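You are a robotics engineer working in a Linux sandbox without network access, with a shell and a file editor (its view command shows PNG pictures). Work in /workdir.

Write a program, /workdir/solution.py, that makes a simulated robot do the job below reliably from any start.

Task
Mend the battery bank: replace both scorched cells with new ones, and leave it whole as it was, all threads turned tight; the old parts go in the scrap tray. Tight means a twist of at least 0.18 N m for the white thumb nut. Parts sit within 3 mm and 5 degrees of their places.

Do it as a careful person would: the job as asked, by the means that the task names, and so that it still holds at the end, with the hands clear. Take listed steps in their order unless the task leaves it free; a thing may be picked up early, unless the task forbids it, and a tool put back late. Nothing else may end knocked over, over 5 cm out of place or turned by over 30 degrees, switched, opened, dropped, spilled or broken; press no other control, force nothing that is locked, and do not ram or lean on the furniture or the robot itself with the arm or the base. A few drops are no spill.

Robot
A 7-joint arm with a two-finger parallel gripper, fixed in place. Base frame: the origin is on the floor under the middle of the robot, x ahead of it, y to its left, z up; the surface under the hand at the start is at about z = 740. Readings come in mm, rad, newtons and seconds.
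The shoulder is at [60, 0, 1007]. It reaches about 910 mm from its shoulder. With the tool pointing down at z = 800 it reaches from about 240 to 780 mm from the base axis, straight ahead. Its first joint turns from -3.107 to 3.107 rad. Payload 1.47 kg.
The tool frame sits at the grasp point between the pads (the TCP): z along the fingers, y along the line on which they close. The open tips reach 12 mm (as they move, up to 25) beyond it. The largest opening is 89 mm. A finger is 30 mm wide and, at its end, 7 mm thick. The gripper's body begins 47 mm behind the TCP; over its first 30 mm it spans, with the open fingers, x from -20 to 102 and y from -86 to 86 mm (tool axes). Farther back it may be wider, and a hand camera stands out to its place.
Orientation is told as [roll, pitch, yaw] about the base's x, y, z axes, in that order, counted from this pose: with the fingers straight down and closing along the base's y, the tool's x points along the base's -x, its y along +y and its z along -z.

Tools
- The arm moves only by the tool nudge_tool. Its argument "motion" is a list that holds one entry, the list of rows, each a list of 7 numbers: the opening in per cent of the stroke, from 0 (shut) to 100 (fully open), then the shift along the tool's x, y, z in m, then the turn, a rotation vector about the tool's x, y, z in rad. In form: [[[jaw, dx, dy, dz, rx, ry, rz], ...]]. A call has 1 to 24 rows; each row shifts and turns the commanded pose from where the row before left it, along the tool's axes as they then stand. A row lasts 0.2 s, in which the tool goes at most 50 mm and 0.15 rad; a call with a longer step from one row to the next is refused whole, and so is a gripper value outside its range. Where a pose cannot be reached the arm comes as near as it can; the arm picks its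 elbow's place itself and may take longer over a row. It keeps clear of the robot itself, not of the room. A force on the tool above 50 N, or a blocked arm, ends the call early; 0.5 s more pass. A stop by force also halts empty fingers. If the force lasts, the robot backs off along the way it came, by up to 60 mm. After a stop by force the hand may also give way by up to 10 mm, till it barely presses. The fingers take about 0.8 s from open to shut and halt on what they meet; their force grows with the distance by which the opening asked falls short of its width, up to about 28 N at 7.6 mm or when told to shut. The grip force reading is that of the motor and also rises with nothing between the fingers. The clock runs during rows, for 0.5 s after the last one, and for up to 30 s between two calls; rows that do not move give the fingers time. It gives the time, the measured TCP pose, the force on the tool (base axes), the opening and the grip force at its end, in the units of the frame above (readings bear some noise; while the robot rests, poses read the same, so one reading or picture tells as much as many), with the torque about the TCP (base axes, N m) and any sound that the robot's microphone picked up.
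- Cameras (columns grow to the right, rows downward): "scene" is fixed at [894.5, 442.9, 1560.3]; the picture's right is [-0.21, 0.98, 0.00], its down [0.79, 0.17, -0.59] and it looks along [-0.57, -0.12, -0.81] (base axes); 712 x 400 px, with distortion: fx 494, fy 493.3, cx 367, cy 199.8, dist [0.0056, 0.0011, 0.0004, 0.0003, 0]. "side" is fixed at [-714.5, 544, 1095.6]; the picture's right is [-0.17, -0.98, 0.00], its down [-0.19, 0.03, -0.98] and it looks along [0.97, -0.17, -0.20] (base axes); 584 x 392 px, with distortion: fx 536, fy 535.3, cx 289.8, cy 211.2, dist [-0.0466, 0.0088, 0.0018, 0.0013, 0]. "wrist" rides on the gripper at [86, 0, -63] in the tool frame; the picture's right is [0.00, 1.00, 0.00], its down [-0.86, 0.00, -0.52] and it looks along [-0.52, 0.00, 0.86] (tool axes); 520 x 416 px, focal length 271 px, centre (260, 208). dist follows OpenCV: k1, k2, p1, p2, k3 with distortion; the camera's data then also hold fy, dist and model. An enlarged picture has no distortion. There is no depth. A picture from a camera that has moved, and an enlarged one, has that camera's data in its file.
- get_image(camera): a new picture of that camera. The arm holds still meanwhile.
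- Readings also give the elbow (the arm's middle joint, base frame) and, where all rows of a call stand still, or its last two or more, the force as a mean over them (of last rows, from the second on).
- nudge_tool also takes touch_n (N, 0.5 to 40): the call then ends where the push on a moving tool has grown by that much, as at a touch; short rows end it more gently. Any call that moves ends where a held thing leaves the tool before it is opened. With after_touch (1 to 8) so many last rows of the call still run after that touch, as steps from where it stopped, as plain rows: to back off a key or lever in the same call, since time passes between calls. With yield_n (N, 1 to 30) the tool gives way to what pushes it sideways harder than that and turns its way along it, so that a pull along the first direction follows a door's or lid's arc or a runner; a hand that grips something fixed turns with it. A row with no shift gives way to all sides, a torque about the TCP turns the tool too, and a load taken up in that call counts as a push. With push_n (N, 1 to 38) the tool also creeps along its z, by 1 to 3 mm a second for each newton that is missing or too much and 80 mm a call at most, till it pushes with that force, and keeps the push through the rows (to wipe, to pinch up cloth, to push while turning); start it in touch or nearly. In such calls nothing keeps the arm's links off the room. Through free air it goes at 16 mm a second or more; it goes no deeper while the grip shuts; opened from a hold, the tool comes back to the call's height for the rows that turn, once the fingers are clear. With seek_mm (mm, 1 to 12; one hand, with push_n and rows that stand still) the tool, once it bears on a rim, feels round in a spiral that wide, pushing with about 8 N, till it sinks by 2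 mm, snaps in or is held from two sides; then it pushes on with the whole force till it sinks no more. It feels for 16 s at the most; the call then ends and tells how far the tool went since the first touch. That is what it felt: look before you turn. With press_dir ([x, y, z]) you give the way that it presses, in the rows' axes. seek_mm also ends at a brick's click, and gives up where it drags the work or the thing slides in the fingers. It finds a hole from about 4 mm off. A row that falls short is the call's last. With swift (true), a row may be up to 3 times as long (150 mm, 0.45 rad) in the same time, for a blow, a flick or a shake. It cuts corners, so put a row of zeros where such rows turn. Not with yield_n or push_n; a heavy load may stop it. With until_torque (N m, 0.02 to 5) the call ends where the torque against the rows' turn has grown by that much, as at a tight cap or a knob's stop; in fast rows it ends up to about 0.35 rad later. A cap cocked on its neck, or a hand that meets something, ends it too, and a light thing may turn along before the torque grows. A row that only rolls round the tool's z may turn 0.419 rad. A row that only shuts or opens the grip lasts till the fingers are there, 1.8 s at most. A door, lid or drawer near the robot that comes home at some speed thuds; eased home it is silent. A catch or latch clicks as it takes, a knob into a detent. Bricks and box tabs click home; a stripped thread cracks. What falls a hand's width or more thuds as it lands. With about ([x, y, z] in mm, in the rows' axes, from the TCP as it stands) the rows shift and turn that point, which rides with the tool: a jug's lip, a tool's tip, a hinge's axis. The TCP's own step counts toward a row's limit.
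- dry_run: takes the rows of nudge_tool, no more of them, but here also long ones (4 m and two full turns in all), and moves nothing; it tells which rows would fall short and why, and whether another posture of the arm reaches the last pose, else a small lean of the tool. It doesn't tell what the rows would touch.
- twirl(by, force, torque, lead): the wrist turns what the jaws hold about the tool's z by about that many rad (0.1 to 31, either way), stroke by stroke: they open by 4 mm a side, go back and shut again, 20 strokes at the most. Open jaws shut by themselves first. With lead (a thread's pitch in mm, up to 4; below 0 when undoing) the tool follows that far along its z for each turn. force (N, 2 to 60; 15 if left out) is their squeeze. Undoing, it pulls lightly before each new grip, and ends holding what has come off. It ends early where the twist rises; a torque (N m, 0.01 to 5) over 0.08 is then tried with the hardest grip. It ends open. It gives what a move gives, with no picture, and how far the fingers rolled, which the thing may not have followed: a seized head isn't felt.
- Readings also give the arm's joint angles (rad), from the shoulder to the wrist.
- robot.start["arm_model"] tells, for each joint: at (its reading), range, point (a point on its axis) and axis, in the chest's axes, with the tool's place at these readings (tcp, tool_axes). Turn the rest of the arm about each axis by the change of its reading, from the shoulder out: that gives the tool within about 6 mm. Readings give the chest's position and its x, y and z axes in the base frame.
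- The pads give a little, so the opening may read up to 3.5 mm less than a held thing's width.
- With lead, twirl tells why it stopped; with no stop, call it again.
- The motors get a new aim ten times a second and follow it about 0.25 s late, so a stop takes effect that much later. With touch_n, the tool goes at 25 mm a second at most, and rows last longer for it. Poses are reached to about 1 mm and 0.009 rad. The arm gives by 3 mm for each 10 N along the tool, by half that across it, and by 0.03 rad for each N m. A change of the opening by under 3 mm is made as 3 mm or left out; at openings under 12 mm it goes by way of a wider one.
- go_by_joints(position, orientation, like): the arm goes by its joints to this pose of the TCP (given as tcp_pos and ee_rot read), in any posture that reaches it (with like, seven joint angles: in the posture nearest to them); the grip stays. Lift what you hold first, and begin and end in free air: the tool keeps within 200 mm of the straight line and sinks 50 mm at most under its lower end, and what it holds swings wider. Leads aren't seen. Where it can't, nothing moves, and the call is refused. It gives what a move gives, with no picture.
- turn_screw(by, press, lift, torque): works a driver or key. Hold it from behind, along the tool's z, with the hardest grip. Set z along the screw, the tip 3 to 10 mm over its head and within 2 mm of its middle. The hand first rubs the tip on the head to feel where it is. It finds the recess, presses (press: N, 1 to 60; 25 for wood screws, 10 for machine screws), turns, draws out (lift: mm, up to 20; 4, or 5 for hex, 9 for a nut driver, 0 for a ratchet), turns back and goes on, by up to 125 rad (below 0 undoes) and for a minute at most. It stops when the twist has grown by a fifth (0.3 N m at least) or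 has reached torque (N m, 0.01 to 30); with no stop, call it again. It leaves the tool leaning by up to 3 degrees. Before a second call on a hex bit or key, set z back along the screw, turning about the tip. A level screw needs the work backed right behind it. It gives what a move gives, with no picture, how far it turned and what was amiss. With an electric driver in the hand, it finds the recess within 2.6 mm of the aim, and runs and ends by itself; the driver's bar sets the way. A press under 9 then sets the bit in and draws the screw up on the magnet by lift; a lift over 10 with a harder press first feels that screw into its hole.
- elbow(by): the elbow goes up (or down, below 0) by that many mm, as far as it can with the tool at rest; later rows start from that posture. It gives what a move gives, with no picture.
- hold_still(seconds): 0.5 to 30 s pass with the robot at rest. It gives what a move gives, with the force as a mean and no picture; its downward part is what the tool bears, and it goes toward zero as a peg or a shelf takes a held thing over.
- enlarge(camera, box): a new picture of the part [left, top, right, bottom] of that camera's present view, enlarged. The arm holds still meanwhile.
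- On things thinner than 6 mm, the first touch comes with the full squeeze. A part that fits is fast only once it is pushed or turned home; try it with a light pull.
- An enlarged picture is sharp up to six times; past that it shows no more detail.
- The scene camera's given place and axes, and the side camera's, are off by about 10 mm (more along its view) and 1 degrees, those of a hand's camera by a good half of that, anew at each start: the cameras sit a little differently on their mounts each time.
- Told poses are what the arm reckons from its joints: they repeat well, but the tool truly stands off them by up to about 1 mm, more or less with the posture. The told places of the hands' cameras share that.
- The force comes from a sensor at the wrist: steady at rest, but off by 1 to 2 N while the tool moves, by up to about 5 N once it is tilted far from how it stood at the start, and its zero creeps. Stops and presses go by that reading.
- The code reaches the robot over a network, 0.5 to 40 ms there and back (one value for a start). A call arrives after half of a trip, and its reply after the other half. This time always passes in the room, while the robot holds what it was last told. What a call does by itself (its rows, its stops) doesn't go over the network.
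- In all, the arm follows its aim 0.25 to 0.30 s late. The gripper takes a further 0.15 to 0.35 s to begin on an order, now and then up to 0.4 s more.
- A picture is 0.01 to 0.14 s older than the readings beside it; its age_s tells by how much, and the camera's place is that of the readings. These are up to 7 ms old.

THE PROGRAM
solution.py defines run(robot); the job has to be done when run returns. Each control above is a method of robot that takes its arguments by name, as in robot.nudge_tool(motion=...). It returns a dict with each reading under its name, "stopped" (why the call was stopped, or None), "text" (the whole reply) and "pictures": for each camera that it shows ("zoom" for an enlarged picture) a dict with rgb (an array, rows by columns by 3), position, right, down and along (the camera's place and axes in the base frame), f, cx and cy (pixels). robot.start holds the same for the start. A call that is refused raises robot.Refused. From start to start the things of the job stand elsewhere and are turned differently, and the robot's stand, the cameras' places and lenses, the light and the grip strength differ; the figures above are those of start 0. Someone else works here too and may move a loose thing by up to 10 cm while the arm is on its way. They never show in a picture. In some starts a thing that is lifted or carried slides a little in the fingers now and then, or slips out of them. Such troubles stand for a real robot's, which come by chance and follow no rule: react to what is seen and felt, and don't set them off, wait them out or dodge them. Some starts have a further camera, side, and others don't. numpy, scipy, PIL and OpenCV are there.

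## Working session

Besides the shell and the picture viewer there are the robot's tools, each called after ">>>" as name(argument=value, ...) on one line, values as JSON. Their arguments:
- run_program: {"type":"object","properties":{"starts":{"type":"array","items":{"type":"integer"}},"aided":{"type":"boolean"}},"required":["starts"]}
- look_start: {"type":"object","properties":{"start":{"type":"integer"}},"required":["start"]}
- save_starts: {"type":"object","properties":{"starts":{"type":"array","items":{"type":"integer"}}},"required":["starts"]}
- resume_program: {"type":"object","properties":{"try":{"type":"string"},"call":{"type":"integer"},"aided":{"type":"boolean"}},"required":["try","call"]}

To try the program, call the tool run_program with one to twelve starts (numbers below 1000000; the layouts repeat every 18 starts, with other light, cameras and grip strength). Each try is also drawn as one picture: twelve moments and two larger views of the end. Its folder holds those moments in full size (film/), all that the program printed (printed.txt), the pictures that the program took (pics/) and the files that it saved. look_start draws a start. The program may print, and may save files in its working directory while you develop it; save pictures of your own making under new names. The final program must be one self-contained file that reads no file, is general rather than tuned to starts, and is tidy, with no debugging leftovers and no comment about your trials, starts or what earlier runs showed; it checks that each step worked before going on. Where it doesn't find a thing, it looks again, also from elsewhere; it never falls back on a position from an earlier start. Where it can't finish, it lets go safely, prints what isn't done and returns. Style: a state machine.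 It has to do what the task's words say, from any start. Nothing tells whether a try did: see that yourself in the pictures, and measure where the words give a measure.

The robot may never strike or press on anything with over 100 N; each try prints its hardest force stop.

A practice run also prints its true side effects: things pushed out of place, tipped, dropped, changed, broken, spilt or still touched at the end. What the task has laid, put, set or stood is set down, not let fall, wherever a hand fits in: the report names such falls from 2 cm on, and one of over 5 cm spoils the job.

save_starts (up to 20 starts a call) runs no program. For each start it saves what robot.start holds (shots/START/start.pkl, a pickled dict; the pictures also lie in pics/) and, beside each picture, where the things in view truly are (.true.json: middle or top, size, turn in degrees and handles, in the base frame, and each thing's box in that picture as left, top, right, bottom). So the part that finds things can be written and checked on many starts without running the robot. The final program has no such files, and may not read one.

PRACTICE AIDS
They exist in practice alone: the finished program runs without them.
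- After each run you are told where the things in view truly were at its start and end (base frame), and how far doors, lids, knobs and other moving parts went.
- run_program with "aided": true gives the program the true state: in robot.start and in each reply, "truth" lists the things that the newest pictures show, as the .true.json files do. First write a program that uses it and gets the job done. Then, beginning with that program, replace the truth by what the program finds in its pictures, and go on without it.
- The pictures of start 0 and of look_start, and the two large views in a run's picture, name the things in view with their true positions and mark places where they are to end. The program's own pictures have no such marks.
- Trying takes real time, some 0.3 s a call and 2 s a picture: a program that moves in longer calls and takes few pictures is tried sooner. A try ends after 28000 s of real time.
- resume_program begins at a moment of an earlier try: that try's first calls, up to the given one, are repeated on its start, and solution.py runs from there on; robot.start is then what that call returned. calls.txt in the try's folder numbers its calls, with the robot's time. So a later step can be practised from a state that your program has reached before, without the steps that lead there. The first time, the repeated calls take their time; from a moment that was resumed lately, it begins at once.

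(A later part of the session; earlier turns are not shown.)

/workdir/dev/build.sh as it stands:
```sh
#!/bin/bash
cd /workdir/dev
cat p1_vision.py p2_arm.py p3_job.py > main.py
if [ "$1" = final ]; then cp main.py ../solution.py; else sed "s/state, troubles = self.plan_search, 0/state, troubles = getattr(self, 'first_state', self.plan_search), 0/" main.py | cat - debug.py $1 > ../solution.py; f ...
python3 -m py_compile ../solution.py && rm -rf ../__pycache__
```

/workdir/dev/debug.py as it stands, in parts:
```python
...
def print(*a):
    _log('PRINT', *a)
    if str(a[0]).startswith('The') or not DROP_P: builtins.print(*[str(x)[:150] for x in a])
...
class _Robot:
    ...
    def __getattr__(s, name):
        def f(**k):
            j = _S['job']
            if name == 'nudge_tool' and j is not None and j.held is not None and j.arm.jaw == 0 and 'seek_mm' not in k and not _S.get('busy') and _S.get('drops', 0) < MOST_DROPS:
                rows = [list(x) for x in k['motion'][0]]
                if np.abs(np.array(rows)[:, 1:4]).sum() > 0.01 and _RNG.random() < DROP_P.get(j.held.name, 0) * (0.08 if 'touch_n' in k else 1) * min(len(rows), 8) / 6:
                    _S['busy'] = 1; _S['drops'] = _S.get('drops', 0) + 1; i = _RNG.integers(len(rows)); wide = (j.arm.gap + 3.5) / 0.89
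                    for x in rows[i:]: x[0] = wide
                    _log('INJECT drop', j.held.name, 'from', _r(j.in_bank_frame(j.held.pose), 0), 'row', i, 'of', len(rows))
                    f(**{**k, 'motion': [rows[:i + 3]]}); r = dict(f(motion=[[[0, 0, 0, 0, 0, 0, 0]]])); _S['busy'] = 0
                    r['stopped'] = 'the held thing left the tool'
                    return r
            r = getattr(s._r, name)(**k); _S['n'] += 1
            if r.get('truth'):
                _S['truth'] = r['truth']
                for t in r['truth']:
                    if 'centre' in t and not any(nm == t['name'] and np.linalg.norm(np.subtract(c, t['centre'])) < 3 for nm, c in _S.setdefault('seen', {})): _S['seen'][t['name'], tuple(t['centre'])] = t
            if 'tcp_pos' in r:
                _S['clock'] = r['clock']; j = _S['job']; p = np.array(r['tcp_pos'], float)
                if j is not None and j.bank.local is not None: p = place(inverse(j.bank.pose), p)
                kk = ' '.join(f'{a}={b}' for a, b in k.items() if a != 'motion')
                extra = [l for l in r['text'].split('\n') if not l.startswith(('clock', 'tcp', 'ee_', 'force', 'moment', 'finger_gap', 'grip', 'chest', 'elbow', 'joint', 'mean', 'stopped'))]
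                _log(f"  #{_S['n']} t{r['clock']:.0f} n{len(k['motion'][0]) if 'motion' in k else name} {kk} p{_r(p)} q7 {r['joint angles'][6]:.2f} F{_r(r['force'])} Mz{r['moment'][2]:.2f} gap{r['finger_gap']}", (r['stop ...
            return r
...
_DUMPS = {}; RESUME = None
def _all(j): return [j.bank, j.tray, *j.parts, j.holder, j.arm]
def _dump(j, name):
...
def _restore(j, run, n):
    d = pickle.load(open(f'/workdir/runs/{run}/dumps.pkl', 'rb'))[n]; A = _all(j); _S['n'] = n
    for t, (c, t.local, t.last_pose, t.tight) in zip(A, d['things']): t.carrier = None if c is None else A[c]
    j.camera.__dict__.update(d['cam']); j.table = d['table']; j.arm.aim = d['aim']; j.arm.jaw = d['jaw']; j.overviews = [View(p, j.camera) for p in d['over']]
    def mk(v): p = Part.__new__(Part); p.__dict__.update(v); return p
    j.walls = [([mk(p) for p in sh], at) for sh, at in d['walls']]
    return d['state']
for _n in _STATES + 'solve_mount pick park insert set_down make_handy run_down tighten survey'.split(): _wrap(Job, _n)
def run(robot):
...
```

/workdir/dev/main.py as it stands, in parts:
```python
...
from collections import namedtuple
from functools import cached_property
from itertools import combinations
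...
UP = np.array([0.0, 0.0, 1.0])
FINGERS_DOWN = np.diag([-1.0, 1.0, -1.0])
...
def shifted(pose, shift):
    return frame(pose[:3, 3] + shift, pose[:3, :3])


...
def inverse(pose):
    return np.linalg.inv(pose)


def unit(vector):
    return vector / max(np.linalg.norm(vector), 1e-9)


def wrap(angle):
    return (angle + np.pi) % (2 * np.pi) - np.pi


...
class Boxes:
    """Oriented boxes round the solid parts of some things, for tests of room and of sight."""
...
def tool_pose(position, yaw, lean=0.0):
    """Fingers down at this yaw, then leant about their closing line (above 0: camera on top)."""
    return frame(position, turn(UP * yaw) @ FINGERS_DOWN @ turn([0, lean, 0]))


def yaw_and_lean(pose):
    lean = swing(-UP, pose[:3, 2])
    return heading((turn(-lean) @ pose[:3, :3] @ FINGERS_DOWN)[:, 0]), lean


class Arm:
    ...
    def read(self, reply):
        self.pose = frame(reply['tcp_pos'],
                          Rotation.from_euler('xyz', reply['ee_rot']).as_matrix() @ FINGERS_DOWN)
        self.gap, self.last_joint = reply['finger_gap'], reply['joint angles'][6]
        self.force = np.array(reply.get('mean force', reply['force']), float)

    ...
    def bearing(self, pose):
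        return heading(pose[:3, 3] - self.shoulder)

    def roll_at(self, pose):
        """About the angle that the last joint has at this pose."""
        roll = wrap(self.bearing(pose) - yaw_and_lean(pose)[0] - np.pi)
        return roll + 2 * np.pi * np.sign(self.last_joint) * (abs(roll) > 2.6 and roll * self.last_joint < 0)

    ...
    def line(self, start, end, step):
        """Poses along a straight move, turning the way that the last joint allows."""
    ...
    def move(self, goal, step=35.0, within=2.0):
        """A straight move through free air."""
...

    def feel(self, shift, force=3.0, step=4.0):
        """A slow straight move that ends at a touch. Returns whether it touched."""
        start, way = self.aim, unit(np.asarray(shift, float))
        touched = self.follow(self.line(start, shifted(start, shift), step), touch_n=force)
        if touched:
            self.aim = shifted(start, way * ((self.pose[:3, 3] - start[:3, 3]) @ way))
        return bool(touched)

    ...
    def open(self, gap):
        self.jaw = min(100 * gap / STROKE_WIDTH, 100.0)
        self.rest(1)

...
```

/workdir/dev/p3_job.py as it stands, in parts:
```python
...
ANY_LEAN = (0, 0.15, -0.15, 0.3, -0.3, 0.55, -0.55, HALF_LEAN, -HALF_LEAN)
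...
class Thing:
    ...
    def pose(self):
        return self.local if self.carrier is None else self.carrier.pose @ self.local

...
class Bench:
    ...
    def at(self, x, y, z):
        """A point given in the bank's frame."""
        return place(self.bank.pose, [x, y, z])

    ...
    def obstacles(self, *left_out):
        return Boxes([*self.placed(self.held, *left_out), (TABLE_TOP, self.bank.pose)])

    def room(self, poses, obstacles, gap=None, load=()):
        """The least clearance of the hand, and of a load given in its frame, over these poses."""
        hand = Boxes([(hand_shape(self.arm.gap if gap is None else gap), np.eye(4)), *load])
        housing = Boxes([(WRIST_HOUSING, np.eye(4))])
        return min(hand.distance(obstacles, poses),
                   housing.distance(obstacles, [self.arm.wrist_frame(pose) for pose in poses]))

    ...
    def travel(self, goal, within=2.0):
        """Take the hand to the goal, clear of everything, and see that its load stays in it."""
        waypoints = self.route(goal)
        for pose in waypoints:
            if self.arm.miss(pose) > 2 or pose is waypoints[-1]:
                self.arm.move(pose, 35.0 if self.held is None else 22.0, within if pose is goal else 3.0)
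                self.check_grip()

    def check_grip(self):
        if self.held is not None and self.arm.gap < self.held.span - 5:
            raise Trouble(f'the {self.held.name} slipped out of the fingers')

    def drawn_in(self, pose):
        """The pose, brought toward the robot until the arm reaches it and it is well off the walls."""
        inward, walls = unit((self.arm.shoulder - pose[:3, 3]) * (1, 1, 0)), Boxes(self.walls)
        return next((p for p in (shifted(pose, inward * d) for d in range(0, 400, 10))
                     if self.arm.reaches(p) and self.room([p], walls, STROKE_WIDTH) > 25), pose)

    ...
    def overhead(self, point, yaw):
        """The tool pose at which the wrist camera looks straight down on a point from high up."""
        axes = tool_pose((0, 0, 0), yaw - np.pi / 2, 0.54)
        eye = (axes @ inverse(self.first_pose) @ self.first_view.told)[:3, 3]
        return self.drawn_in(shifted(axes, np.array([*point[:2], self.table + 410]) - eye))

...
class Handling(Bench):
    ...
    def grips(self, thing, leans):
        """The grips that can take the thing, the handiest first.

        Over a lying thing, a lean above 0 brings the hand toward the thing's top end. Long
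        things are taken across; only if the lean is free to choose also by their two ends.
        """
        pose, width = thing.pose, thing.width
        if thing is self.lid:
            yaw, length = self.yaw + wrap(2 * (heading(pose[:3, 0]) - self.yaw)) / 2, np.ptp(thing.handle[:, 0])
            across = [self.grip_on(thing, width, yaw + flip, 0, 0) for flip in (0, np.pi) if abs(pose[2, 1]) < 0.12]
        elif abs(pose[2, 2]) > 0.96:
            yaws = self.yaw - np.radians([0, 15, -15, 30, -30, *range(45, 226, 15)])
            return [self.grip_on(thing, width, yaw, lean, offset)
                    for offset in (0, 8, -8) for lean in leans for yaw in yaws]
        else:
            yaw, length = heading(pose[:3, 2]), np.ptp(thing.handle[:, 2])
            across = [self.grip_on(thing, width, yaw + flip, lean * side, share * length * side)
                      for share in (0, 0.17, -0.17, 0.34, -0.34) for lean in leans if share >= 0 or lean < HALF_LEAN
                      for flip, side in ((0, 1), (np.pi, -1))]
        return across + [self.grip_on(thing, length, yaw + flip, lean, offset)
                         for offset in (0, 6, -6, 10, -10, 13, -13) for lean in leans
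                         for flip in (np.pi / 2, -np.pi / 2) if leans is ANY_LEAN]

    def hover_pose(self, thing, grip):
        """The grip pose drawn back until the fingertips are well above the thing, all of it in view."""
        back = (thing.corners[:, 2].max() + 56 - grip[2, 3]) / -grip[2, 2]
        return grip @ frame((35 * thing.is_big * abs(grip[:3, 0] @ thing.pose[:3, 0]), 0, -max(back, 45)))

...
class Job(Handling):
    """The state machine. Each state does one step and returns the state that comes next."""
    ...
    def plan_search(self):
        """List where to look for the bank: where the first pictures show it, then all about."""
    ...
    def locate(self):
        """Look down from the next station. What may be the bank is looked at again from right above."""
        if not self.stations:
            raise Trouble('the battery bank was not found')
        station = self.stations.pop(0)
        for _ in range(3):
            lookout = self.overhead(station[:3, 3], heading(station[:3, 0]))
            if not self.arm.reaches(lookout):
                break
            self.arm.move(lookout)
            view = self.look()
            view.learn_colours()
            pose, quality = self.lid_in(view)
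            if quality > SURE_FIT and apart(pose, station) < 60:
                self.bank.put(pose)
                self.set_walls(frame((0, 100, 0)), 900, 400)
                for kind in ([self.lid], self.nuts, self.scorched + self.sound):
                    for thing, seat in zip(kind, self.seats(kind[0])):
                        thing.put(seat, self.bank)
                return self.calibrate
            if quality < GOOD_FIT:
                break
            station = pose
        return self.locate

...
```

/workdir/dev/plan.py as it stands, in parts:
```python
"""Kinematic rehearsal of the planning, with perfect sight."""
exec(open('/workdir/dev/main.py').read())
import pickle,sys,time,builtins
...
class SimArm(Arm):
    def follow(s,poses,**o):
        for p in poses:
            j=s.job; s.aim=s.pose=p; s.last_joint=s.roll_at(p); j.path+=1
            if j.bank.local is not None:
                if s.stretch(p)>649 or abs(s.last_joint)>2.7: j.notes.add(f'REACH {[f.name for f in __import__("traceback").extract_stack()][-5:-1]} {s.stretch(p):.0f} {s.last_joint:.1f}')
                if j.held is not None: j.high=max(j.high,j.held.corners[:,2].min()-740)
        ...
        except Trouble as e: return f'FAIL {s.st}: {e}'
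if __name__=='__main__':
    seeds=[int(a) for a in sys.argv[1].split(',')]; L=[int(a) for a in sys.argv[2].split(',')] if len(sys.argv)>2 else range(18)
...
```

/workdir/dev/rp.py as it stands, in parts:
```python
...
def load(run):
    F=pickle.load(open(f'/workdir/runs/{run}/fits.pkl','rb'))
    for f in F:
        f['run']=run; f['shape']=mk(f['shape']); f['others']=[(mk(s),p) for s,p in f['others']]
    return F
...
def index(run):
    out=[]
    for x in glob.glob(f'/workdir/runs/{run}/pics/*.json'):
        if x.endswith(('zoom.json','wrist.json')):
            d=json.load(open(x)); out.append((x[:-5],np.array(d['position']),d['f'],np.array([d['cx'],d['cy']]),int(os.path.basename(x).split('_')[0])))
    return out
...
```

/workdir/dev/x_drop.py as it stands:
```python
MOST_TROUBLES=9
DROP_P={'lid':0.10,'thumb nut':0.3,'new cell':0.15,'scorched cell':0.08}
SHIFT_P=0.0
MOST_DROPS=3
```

```bash
cd /workdir/dev; cat > x_elb.py <<'E'
def run(robot):
    import builtins
    job = Job(robot); arm = job.arm
    def show(t, r=None):
        r = r or robot.hold_still(seconds=0.5)
        builtins.print(t, np.round(r['joint angles'], 2).tolist(), np.round(r['elbow']).tolist(), np.round(r['tcp_pos'], 1).tolist(), r['clock'], r['stopped'], r['text'].split('\n')[-1][:100] if 'chest' not in r['text'].split('\n')[-1] else '')
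        return r
    show('start')
    job.plan_search(); job.locate(); show('located')
    job.travel(tool_pose(job.at(0, -30, 225), job.yaw)); show('low')
    show('elbow up', robot.elbow(by=300)); arm.read(robot.hold_still(seconds=0.5))
    for k in range(2):
        show('elbow down', robot.elbow(by=-60 - 60 * k))
        show('elbow up', robot.elbow(by=300))
    show('elbow down', robot.elbow(by=-100))
    job.travel(job.overhead(job.at(30, -90, 0), job.yaw)); show('over')
    job.travel(job.overhead(job.at(170, 10, 0), job.yaw)); r = show('over')
    b = arm.bearing(arm.pose)
    show('joints', robot.go_by_joints(position=r['tcp_pos'], orientation=r['ee_rot'], like=[b, 0, 0, 1.7, 0, 1.3, arm.roll_at(arm.pose)]))
    show('elbow up', robot.elbow(by=300))
    job.travel(tool_pose(job.at(0, -30, 225), job.yaw)); show('low')
E
./build.sh x_elb.py
```

```text
(no output)
```

>>> run_program(starts=[55])

```text
start 55: the program ran to its end; ended at 40 s after 25 calls; force stops 0; side effects: none; picture: runs/027_start55/film.png
truly, at the start (base frame, mm): blue cell middle [448.0, 399.0, 798.0], turned -45.0 degrees; blue cell middle [619.0, 270.0, 772.0], turned 28.0 degrees; blue cell middle [485.0, 362.0, 798.0], turned -45.0 degrees; blue cell middle [503.0, 344.0, 798.0], turned -45.0 degrees; blue cell middle [524.0, 443.0, 772.0], turned -27.0 degrees; blue cell middle [540.0, 307.0, 798.0], turned -45.0 degrees; orange contact lid middle [494.0, 353.0, 844.0], turned -45.0 degrees; white thumb nut middle [425.0, 422.0, 846.0], turned -45.0 degrees; white thumb nut middle [564.0, 284.0, 846.0], turned -45.0 degrees; scorched cell middle [467.0, 380.0, 798.0], turned -45.0 degrees; scorched cell middle [522.0, 325.0, 798.0], turned -45.0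 degrees; scrap tray top [339.0, 508.0, 744.0], turned -45.0 degrees
truly, at the end (base frame, mm): blue cell middle [448.0, 399.0, 798.0], turned -45.0 degrees; blue cell middle [619.0, 270.0, 772.0], turned 28.0 degrees; blue cell middle [485.0, 362.0, 798.0], turned -45.0 degrees; blue cell middle [503.0, 344.0, 798.0], turned -45.0 degrees; blue cell middle [524.0, 443.0, 772.0], turned -27.0 degrees; blue cell middle [540.0, 307.0, 798.0], turned -45.0 degrees; orange contact lid middle [494.0, 353.0, 844.0], turned -45.0 degrees; white thumb nut middle [425.0, 422.0, 846.0], turned -45.0 degrees; white thumb nut middle [564.0, 284.0, 846.0], turned -45.0 degrees; scorched cell middle [467.0, 380.0, 798.0], turned -45.0 degrees; scorched cell middle [522.0, 325.0, 798.0], turned -45.0 degrees; scrap tray top [339.0, 508.0, 744.0], turned -45.0 degrees; battery bank case middle [494.0, 353.0, 795.0], turned -45.0 degrees; scrap tray middle [339.0, 508.0, 755.0], turned -45.0 degrees; cell holder middle [650.0, 197.0, 750.0], turned -45.0 degrees; leaflet middle [641.0, 571.0, 873.0], turned -45.0 degrees
start [1.42, -0.74, -0.72, 2.04, -0.46, 1.69, -2.35] [68.0, -172.0, 1250.0] [380.8, 92.9, 1112.6] 1.0 None 
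located [1.06, -0.25, -0.39, 2.25, -0.03, 0.58, -0.13] [65.0, -32.0, 1303.0] [467.5, 318.8, 1050.9] 6.8 None 
low [1.15, 0.22, -0.51, 1.81, 0.12, 1.14, -1.76] [128.0, 89.0, 1283.0] [468.6, 335.2, 965.4] 11.8 None 
elbow up [1.15, 0.22, -0.51, 1.81, 0.12, 1.14, -1.76] [128.0, 89.0, 1283.0] [468.6, 335.2, 965.4] 12.6 None 
elbow down [1.82, 0.74, -1.49, 1.75, 0.75, 1.38, -2.18] [62.0, 208.0, 1220.0] [469.3, 335.6, 965.1] 15.3 None 
elbow up [1.54, 0.33, -0.97, 1.79, 0.28, 1.18, -1.88] [107.0, 121.0, 1275.0] [468.9, 335.7, 965.5] 16.7 None 
elbow down [1.8, 1.04, -1.7, 1.72, 1.02, 1.6, -2.33] [54.0, 255.0, 1161.0] [468.5, 336.7, 964.9] 18.2 None 
elbow up [0.8, 0.2, -0.12, 1.8, 0.02, 1.14, -1.69] [141.0, 74.0, 1284.0] [468.4, 335.4, 965.2] 20.5 None 
elbow down [1.81, 0.95, -1.64, 1.73, 0.95, 1.53, -2.29] [54.0, 242.0, 1181.0] [468.8, 336.2, 965.6] 22.6 None 
over [1.17, -0.62, -0.55, 2.48, -0.35, 0.69, 0.04] [33.0, -134.0, 1272.0] [418.9, 243.0, 1051.4] 28.6 None 
over [1.65, -0.09, -1.29, 2.02, 0.24, 0.68, -0.61] [111.0, -7.0, 1300.0] [589.0, 216.3, 1051.2] 32.1 None 
joints [0.4, -0.02, -0.08, 2.01, 0.37, 0.7, -0.7] [104.0, 14.0, 1301.0] [588.7, 216.2, 1050.7] 34.5 None 
elbow up [0.4, -0.02, -0.08, 2.01, 0.37, 0.7, -0.7] [104.0, 14.0, 1301.0] [588.7, 216.3, 1050.8] 35.4 None 
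low [0.56, 0.2, 0.14, 1.8, -0.03, 1.14, -1.65] [148.0, 64.0, 1284.0] [468.1, 335.5, 965.0] 40.3 None
```

```bash
cd /workdir/dev; python3 - <<'E'
s=open('p3_job.py').read()
def rep(old,new,n=1):
    global s
    assert s.count(old)==n,(old,s.count(old))
    s=s.replace(old,new)
rep('''        """The pose, brought toward the robot until the arm reaches it and it is well off the walls."""
        inward, walls = unit((self.arm.shoulder - pose[:3, 3]) * (1, 1, 0)), Boxes(self.walls)
        return next((p for p in (shifted(pose, inward * d) for d in range(0, 400, 10))
''','''        """The pose, moved toward or from the robot until it is in reach and well off the walls."""
        inward, walls = unit((self.arm.shoulder - pose[:3, 3]) * (1, 1, 0)), Boxes(self.walls)
        return next((p for p in (shifted(pose, inward * d) for d in sorted(range(-200, 300, 10), key=abs))
''')
s=s.replace('drawn_in','within_reach')
rep('''                    for offset in (0, 8, -8) for lean in leans for yaw in yaws]''','''                    for offset in ((0, 8, -8) if leans is ANY_LEAN else (0,)) for lean in leans for yaw in yaws]''')
rep('''                self.check_grip()

    def check_grip''','''                self.check_grip()
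        if self.held is None and goal[2, 3] > self.table + 300:
            self.arm.right_elbow()

    def check_grip''')
rep('''            self.arm.move(lookout)
''','''            self.arm.move(lookout)
            self.arm.right_elbow()
''')
open('p3_job.py','w').write(s)
s=open('p2_arm.py').read()
rep("self.gap, self.last_joint = reply['finger_gap'], reply['joint angles'][6]","self.gap, self.joints = reply['finger_gap'], reply['joint angles']")
rep("roll + 2 * np.pi * np.sign(self.last_joint) * (abs(roll) > 2.6 and roll * self.last_joint < 0)","roll + 2 * np.pi * np.sign(self.joints[6]) * (abs(roll) > 2.6 and roll * self.joints[6] < 0)")
rep('''    def feel(self''','''    def right_elbow(self):
        """High in free air: bring the elbow back on top if it has wandered off to one side."""
        if abs(self.joints[2]) > 0.4:
            angles = Rotation.from_matrix(self.pose[:3, :3] @ FINGERS_DOWN).as_euler('xyz')
            like = [self.bearing(self.pose), 0, 0, self.joints[3], 0, 0.7, self.roll_at(self.pose)]
            with suppress(self.robot.Refused):
                self.read(self.robot.go_by_joints(position=self.pose[:3, 3].tolist(), orientation=angles.tolist(),
                                                  like=np.array(like).tolist()))
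                self.aim = self.pose

    def feel(self''')
open('p2_arm.py','w').write(s)
s=open('p1_vision.py').read()
rep("from functools import","from contextlib import suppress\nfrom functools import")
open('p1_vision.py','w').write(s)
s=open('plan.py').read()
s=s.replace("s.last_joint=s.roll_at(p)","s.joints=[0]*6+[s.roll_at(p)]").replace("s.last_joint","s.joints[6]").replace('drawn_in','within_reach')
open('plan.py','w').write(s)
s=open('debug.py').read()
s=s.replace("""q7 {r['joint angles'][6]:.2f} F""","""q3 {r['joint angles'][2]:.1f} q7 {r['joint angles'][6]:.2f} F""")
open('debug.py','w').write(s)
E
./build.sh x_drop.py
cat > t16.py <<'E'
# grips for a loose thing in a dumped state
import sys,pickle
src=open('/workdir/dev/main.py').read(); exec(src)
d=open('/workdir/dev/debug.py').read(); _S={}; exec(d[d.index('def _all'):d.index('for _n in _STATES')])
class R:
    class Refused(Exception): pass
    def __init__(s,st): s.start=st
def job(run,n=None):
    j=Job(R(pickle.load(open(f'/workdir/runs/{run}/start.pkl','rb')))); D=pickle.load(open(f'/workdir/runs/{run}/dumps.pkl','rb'))
    print(_restore(j,run,n or max(D))); j.arm.pose=j.arm.aim; j.arm.joints=[0]*7; return j
if __name__=='__main__':
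    j=job(sys.argv[1]); t=j.parts[int(sys.argv[2])]; print(t.name,np.round(inverse(j.bank.pose)@t.pose,2))
    ob=j.obstacles(t); out=[]
    for g in j.grips(t,ANY_LEAN):
        h=j.hover_pose(t,g.pose); P=j.arm.line(h,g.pose,15); y,l=yaw_and_lean(g.pose)
        out.append((round(j.room(P,ob,g.span+14),1),round(g.span),round(np.degrees(wrap(y-j.yaw))),np.round(l@j.bank.pose[:3,:3],2).tolist(),all(map(j.arm.reaches,(g.pose,h,shifted(g.pose,UP*125)))),round(j.arm.roll_at(g.pose),2)))
    for o in sorted(out,reverse=True)[:8]: print(o)
E
python3 t16.py 026_start58 1
```

```text
fit_nut
thumb nut [[-6.0000e-02 -1.0000e+00  2.0000e-02 -1.0233e+02]
 [-4.7000e-01  5.0000e-02  8.8000e-01 -6.0730e+01]
 [-8.8000e-01  4.0000e-02 -4.8000e-01  1.8090e+01]
 [ 0.0000e+00  0.0000e+00  0.0000e+00  1.0000e+00]]
(np.float64(-0.0), 26, 88, [0.0, 0.0, 0.0], False, np.float64(-2.76))
(np.float64(-1.8), 26, 88, [0.0, 0.0, 0.0], False, np.float64(-2.76))
(np.float64(-2.9), 26, 88, [0.15, -0.0, 0.0], False, np.float64(-2.76))
(np.float64(-4.2), 26, 88, [0.79, -0.02, 0.0], False, np.float64(-2.75))
(np.float64(-4.2), 26, -92, [0.79, -0.02, 0.0], True, np.float64(0.39))
(np.float64(-4.4), 26, 88, [0.0, 0.0, 0.0], False, np.float64(-2.76))
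(np.float64(-5.0), 26, -92, [0.15, -0.0, 0.0], True, np.float64(0.39))
(np.float64(-5.1), 26, 88, [0.3, -0.01, 0.0], False, np.float64(-2.76))
```

```bash
cd /workdir/dev; ls; wc -l p1_vision.py p2_arm.py p3_job.py; cat build.sh x_stop.py x_drop.py
```

```text
base.py
build.sh
debug.py
lay.py
layouts.pkl
main.py
mont.py
p1_vision.021
p1_vision.023
p1_vision.024
p1_vision.025
p1_vision.py
p2_arm.021
p2_arm.023
p2_arm.024
p2_arm.025
p2_arm.py
p3_job.021
p3_job.023
p3_job.024
p3_job.025
p3_job.py
plan.py
qs.py
replay.py
rp.py
sum.py
sum.sh
t1.py
t10.py
t11.py
t12.py
t13.py
t14.py
t15.py
t16.py
t2.py
t3.py
t4.py
t5.py
t6.py
t7.py
t8.py
t9.py
vt.py
x_drop.py
x_elb.py
x_res.py
x_roll.py
x_stop.py
  432 p1_vision.py
  156 p2_arm.py
 1102 p3_job.py
 1690 total
#!/bin/bash
cd /workdir/dev
cat p1_vision.py p2_arm.py p3_job.py > main.py
if [ "$1" = final ]; then cp main.py ../solution.py; else sed "s/state, troubles = self.plan_search, 0/state, troubles = getattr(self, 'first_state', self.plan_search), 0/" main.py | cat - debug.py $1 > ../solution.py; fi
python3 -m py_compile ../solution.py && rm -rf ../__pycache__
MOST_TROUBLES=3
MOST_TROUBLES=9
DROP_P={'lid':0.10,'thumb nut':0.3,'new cell':0.15,'scorched cell':0.08}
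SHIFT_P=0.0
MOST_DROPS=3
```

```bash
cd /workdir/dev; cat p2_arm.py
```

```text
# --------------------------------------------------------------------------------------- arm

STROKE_WIDTH = 89.0
ROW_TURN, ROW_ROLL, ROWS_PER_CALL = 0.14, 0.4, 24
MOST_ROLL, WRIST_REACH = 2.55, 643.0


class Trouble(Exception):
    """A step did not work out; the job looks round again before it goes on."""


def tool_pose(position, yaw, lean=0.0):
    """Fingers down at this yaw, then leant about their closing line (above 0: camera on top)."""
    return frame(position, turn(UP * yaw) @ FINGERS_DOWN @ turn([0, lean, 0]))


def yaw_and_lean(pose):
    lean = swing(-UP, pose[:3, 2])
    return heading((turn(-lean) @ pose[:3, :3] @ FINGERS_DOWN)[:, 0]), lean


class Arm:
    """Moves the tool and keeps count of the pose that it has been told to hold."""

    def __init__(self, robot):
        self.robot, self.jaw = robot, 100.0
        start = robot.start
        self.shoulder = (np.array(start['chest position'])
                         + np.array(start['arm_model']['point'][1]) @ np.array(start['chest axes']))
        self.read(start)
        self.aim = self.pose

    def read(self, reply):
        self.pose = frame(reply['tcp_pos'],
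                          Rotation.from_euler('xyz', reply['ee_rot']).as_matrix() @ FINGERS_DOWN)
        self.gap, self.joints = reply['finger_gap'], reply['joint angles']
        self.force = np.array(reply.get('mean force', reply['force']), float)

    # What the arm can do

    def bearing(self, pose):
        return heading(pose[:3, 3] - self.shoulder)

    def roll_at(self, pose):
        """About the angle that the last joint has at this pose."""
        roll = wrap(self.bearing(pose) - yaw_and_lean(pose)[0] - np.pi)
        return roll + 2 * np.pi * np.sign(self.joints[6]) * (abs(roll) > 2.6 and roll * self.joints[6] < 0)

    def wrist_frame(self, pose):
        """The tool's frame, rolled so that its x points along the wrist housing to the robot."""
        along, inward = pose[:3, 2], self.shoulder - place(pose, [0, 0, -247])
        inward = unit(inward - along * (inward @ along))
        return frame(pose[:3, 3], np.column_stack([inward, np.cross(along, inward), along]))

    def stretch(self, pose):
        """How far the wrist is from the shoulder."""
        return np.linalg.norm(place(self.wrist_frame(pose), [76, 0, -247]) - self.shoulder)

    def reaches(self, pose):
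        return 260 < self.stretch(pose) < WRIST_REACH and abs(self.roll_at(pose)) < MOST_ROLL

    def line(self, start, end, step):
        """Poses along a straight move, turning the way that the last joint allows."""
        (yaw, lean), end_lean = yaw_and_lean(start), yaw_and_lean(end)[1]
        more_yaw = wrap(self.bearing(end) - self.bearing(start)) - self.roll_at(end) + self.roll_at(start)
        shift = end[:3, 3] - start[:3, 3]
        count = int(max(np.linalg.norm(shift) / step,
                        np.hypot(more_yaw, np.linalg.norm(end_lean - lean)) * 1.05 / ROW_TURN)) + 1
        return [frame(start[:3, 3] + share * shift, turn(lean + share * (end_lean - lean))
                      @ turn(UP * (yaw + share * more_yaw)) @ FINGERS_DOWN)
                for share in np.arange(1, count + 1) / count]

    # Moving

    def send(self, rows, **options):
        """Run rows; returns why they were stopped, or None."""
        reply = self.robot.nudge_tool(motion=[np.asarray(rows, float).tolist()], **options)
        self.read(reply)
        return reply['stopped']

    def follow(self, poses, **options):
        for first in range(0, len(poses), ROWS_PER_CALL):
            rows = []
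            for pose in poses[first:first + ROWS_PER_CALL]:
                step, self.aim = inverse(self.aim) @ pose, pose
                rows.append([self.jaw, *step[:3, 3] / 1000, *turn_vector(step[:3, :3])])
            stopped = self.send(rows, **options)
            if stopped:
                self.aim = self.pose
                return stopped
        return None

    def miss(self, pose):
        """How far the tool is off a pose: the shift, and the turn at a lever of 100 mm."""
        error = inverse(pose) @ self.pose
        return max(np.linalg.norm(error[:3, 3]), 100 * np.linalg.norm(turn_vector(error[:3, :3])))

    def move(self, goal, step=35.0, within=2.0):
        """A straight move through free air."""
        for _ in range(3):
            stopped = self.follow(self.line(self.aim, goal, step))
            if stopped:
                raise Trouble(f'a move was stopped: {stopped}')
            miss, error = self.miss(goal), inverse(self.aim) @ self.pose
            trust = 1.0 if miss > 1.5 else 0.4
            self.aim = self.aim @ frame(trust * error[:3, 3], turn(trust * turn_vector(error[:3, :3])))
            if miss <= within:
                return
        if miss > 5:
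            raise Trouble('the arm did not get to where it was sent')

    def right_elbow(self):
        """High in free air: bring the elbow back on top if it has wandered off to one side."""
        if abs(self.joints[2]) > 0.4:
            angles = Rotation.from_matrix(self.pose[:3, :3] @ FINGERS_DOWN).as_euler('xyz')
            like = [self.bearing(self.pose), 0, 0, self.joints[3], 0, 0.7, self.roll_at(self.pose)]
            with suppress(self.robot.Refused):
                self.read(self.robot.go_by_joints(position=self.pose[:3, 3].tolist(), orientation=angles.tolist(),
                                                  like=np.array(like).tolist()))
                self.aim = self.pose

    def feel(self, shift, force=3.0, step=4.0):
        """A slow straight move that ends at a touch. Returns whether it touched."""
        start, way = self.aim, unit(np.asarray(shift, float))
        touched = self.follow(self.line(start, shifted(start, shift), step), touch_n=force)
        if touched:
            self.aim = shifted(start, way * ((self.pose[:3, 3] - start[:3, 3]) @ way))
        return bool(touched)

    def seek(self, radius, force=8.0):
        """Feel round on a rim until the held thing sinks in."""
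        self.send([[self.jaw, 0, 0, 0, 0, 0, 0]] * 3, push_n=force, seek_mm=radius)
        self.aim = self.pose

    def roll(self, angle, advance=0.0, step=ROW_ROLL, **options):
        """Roll about the tool's z (above 0 tightens). Returns whether it was stopped."""
        count = int(abs(angle) / step) + 1
        return bool(self.follow([self.aim @ level(UP * advance * share, angle * share)
                                 for share in np.arange(1, count + 1) / count], **options))

    def roll_to(self, angle):
        if self.roll(angle - self.roll_at(self.aim)):
            raise Trouble('the hand met something while it rolled')

    def open(self, gap):
        self.jaw = min(100 * gap / STROKE_WIDTH, 100.0)
        self.rest(1)

    def close(self):
        self.jaw = 0.0
        self.rest(1)

    def rest(self, rows=2):
        self.send([[self.jaw, 0, 0, 0, 0, 0, 0]] * rows)
```

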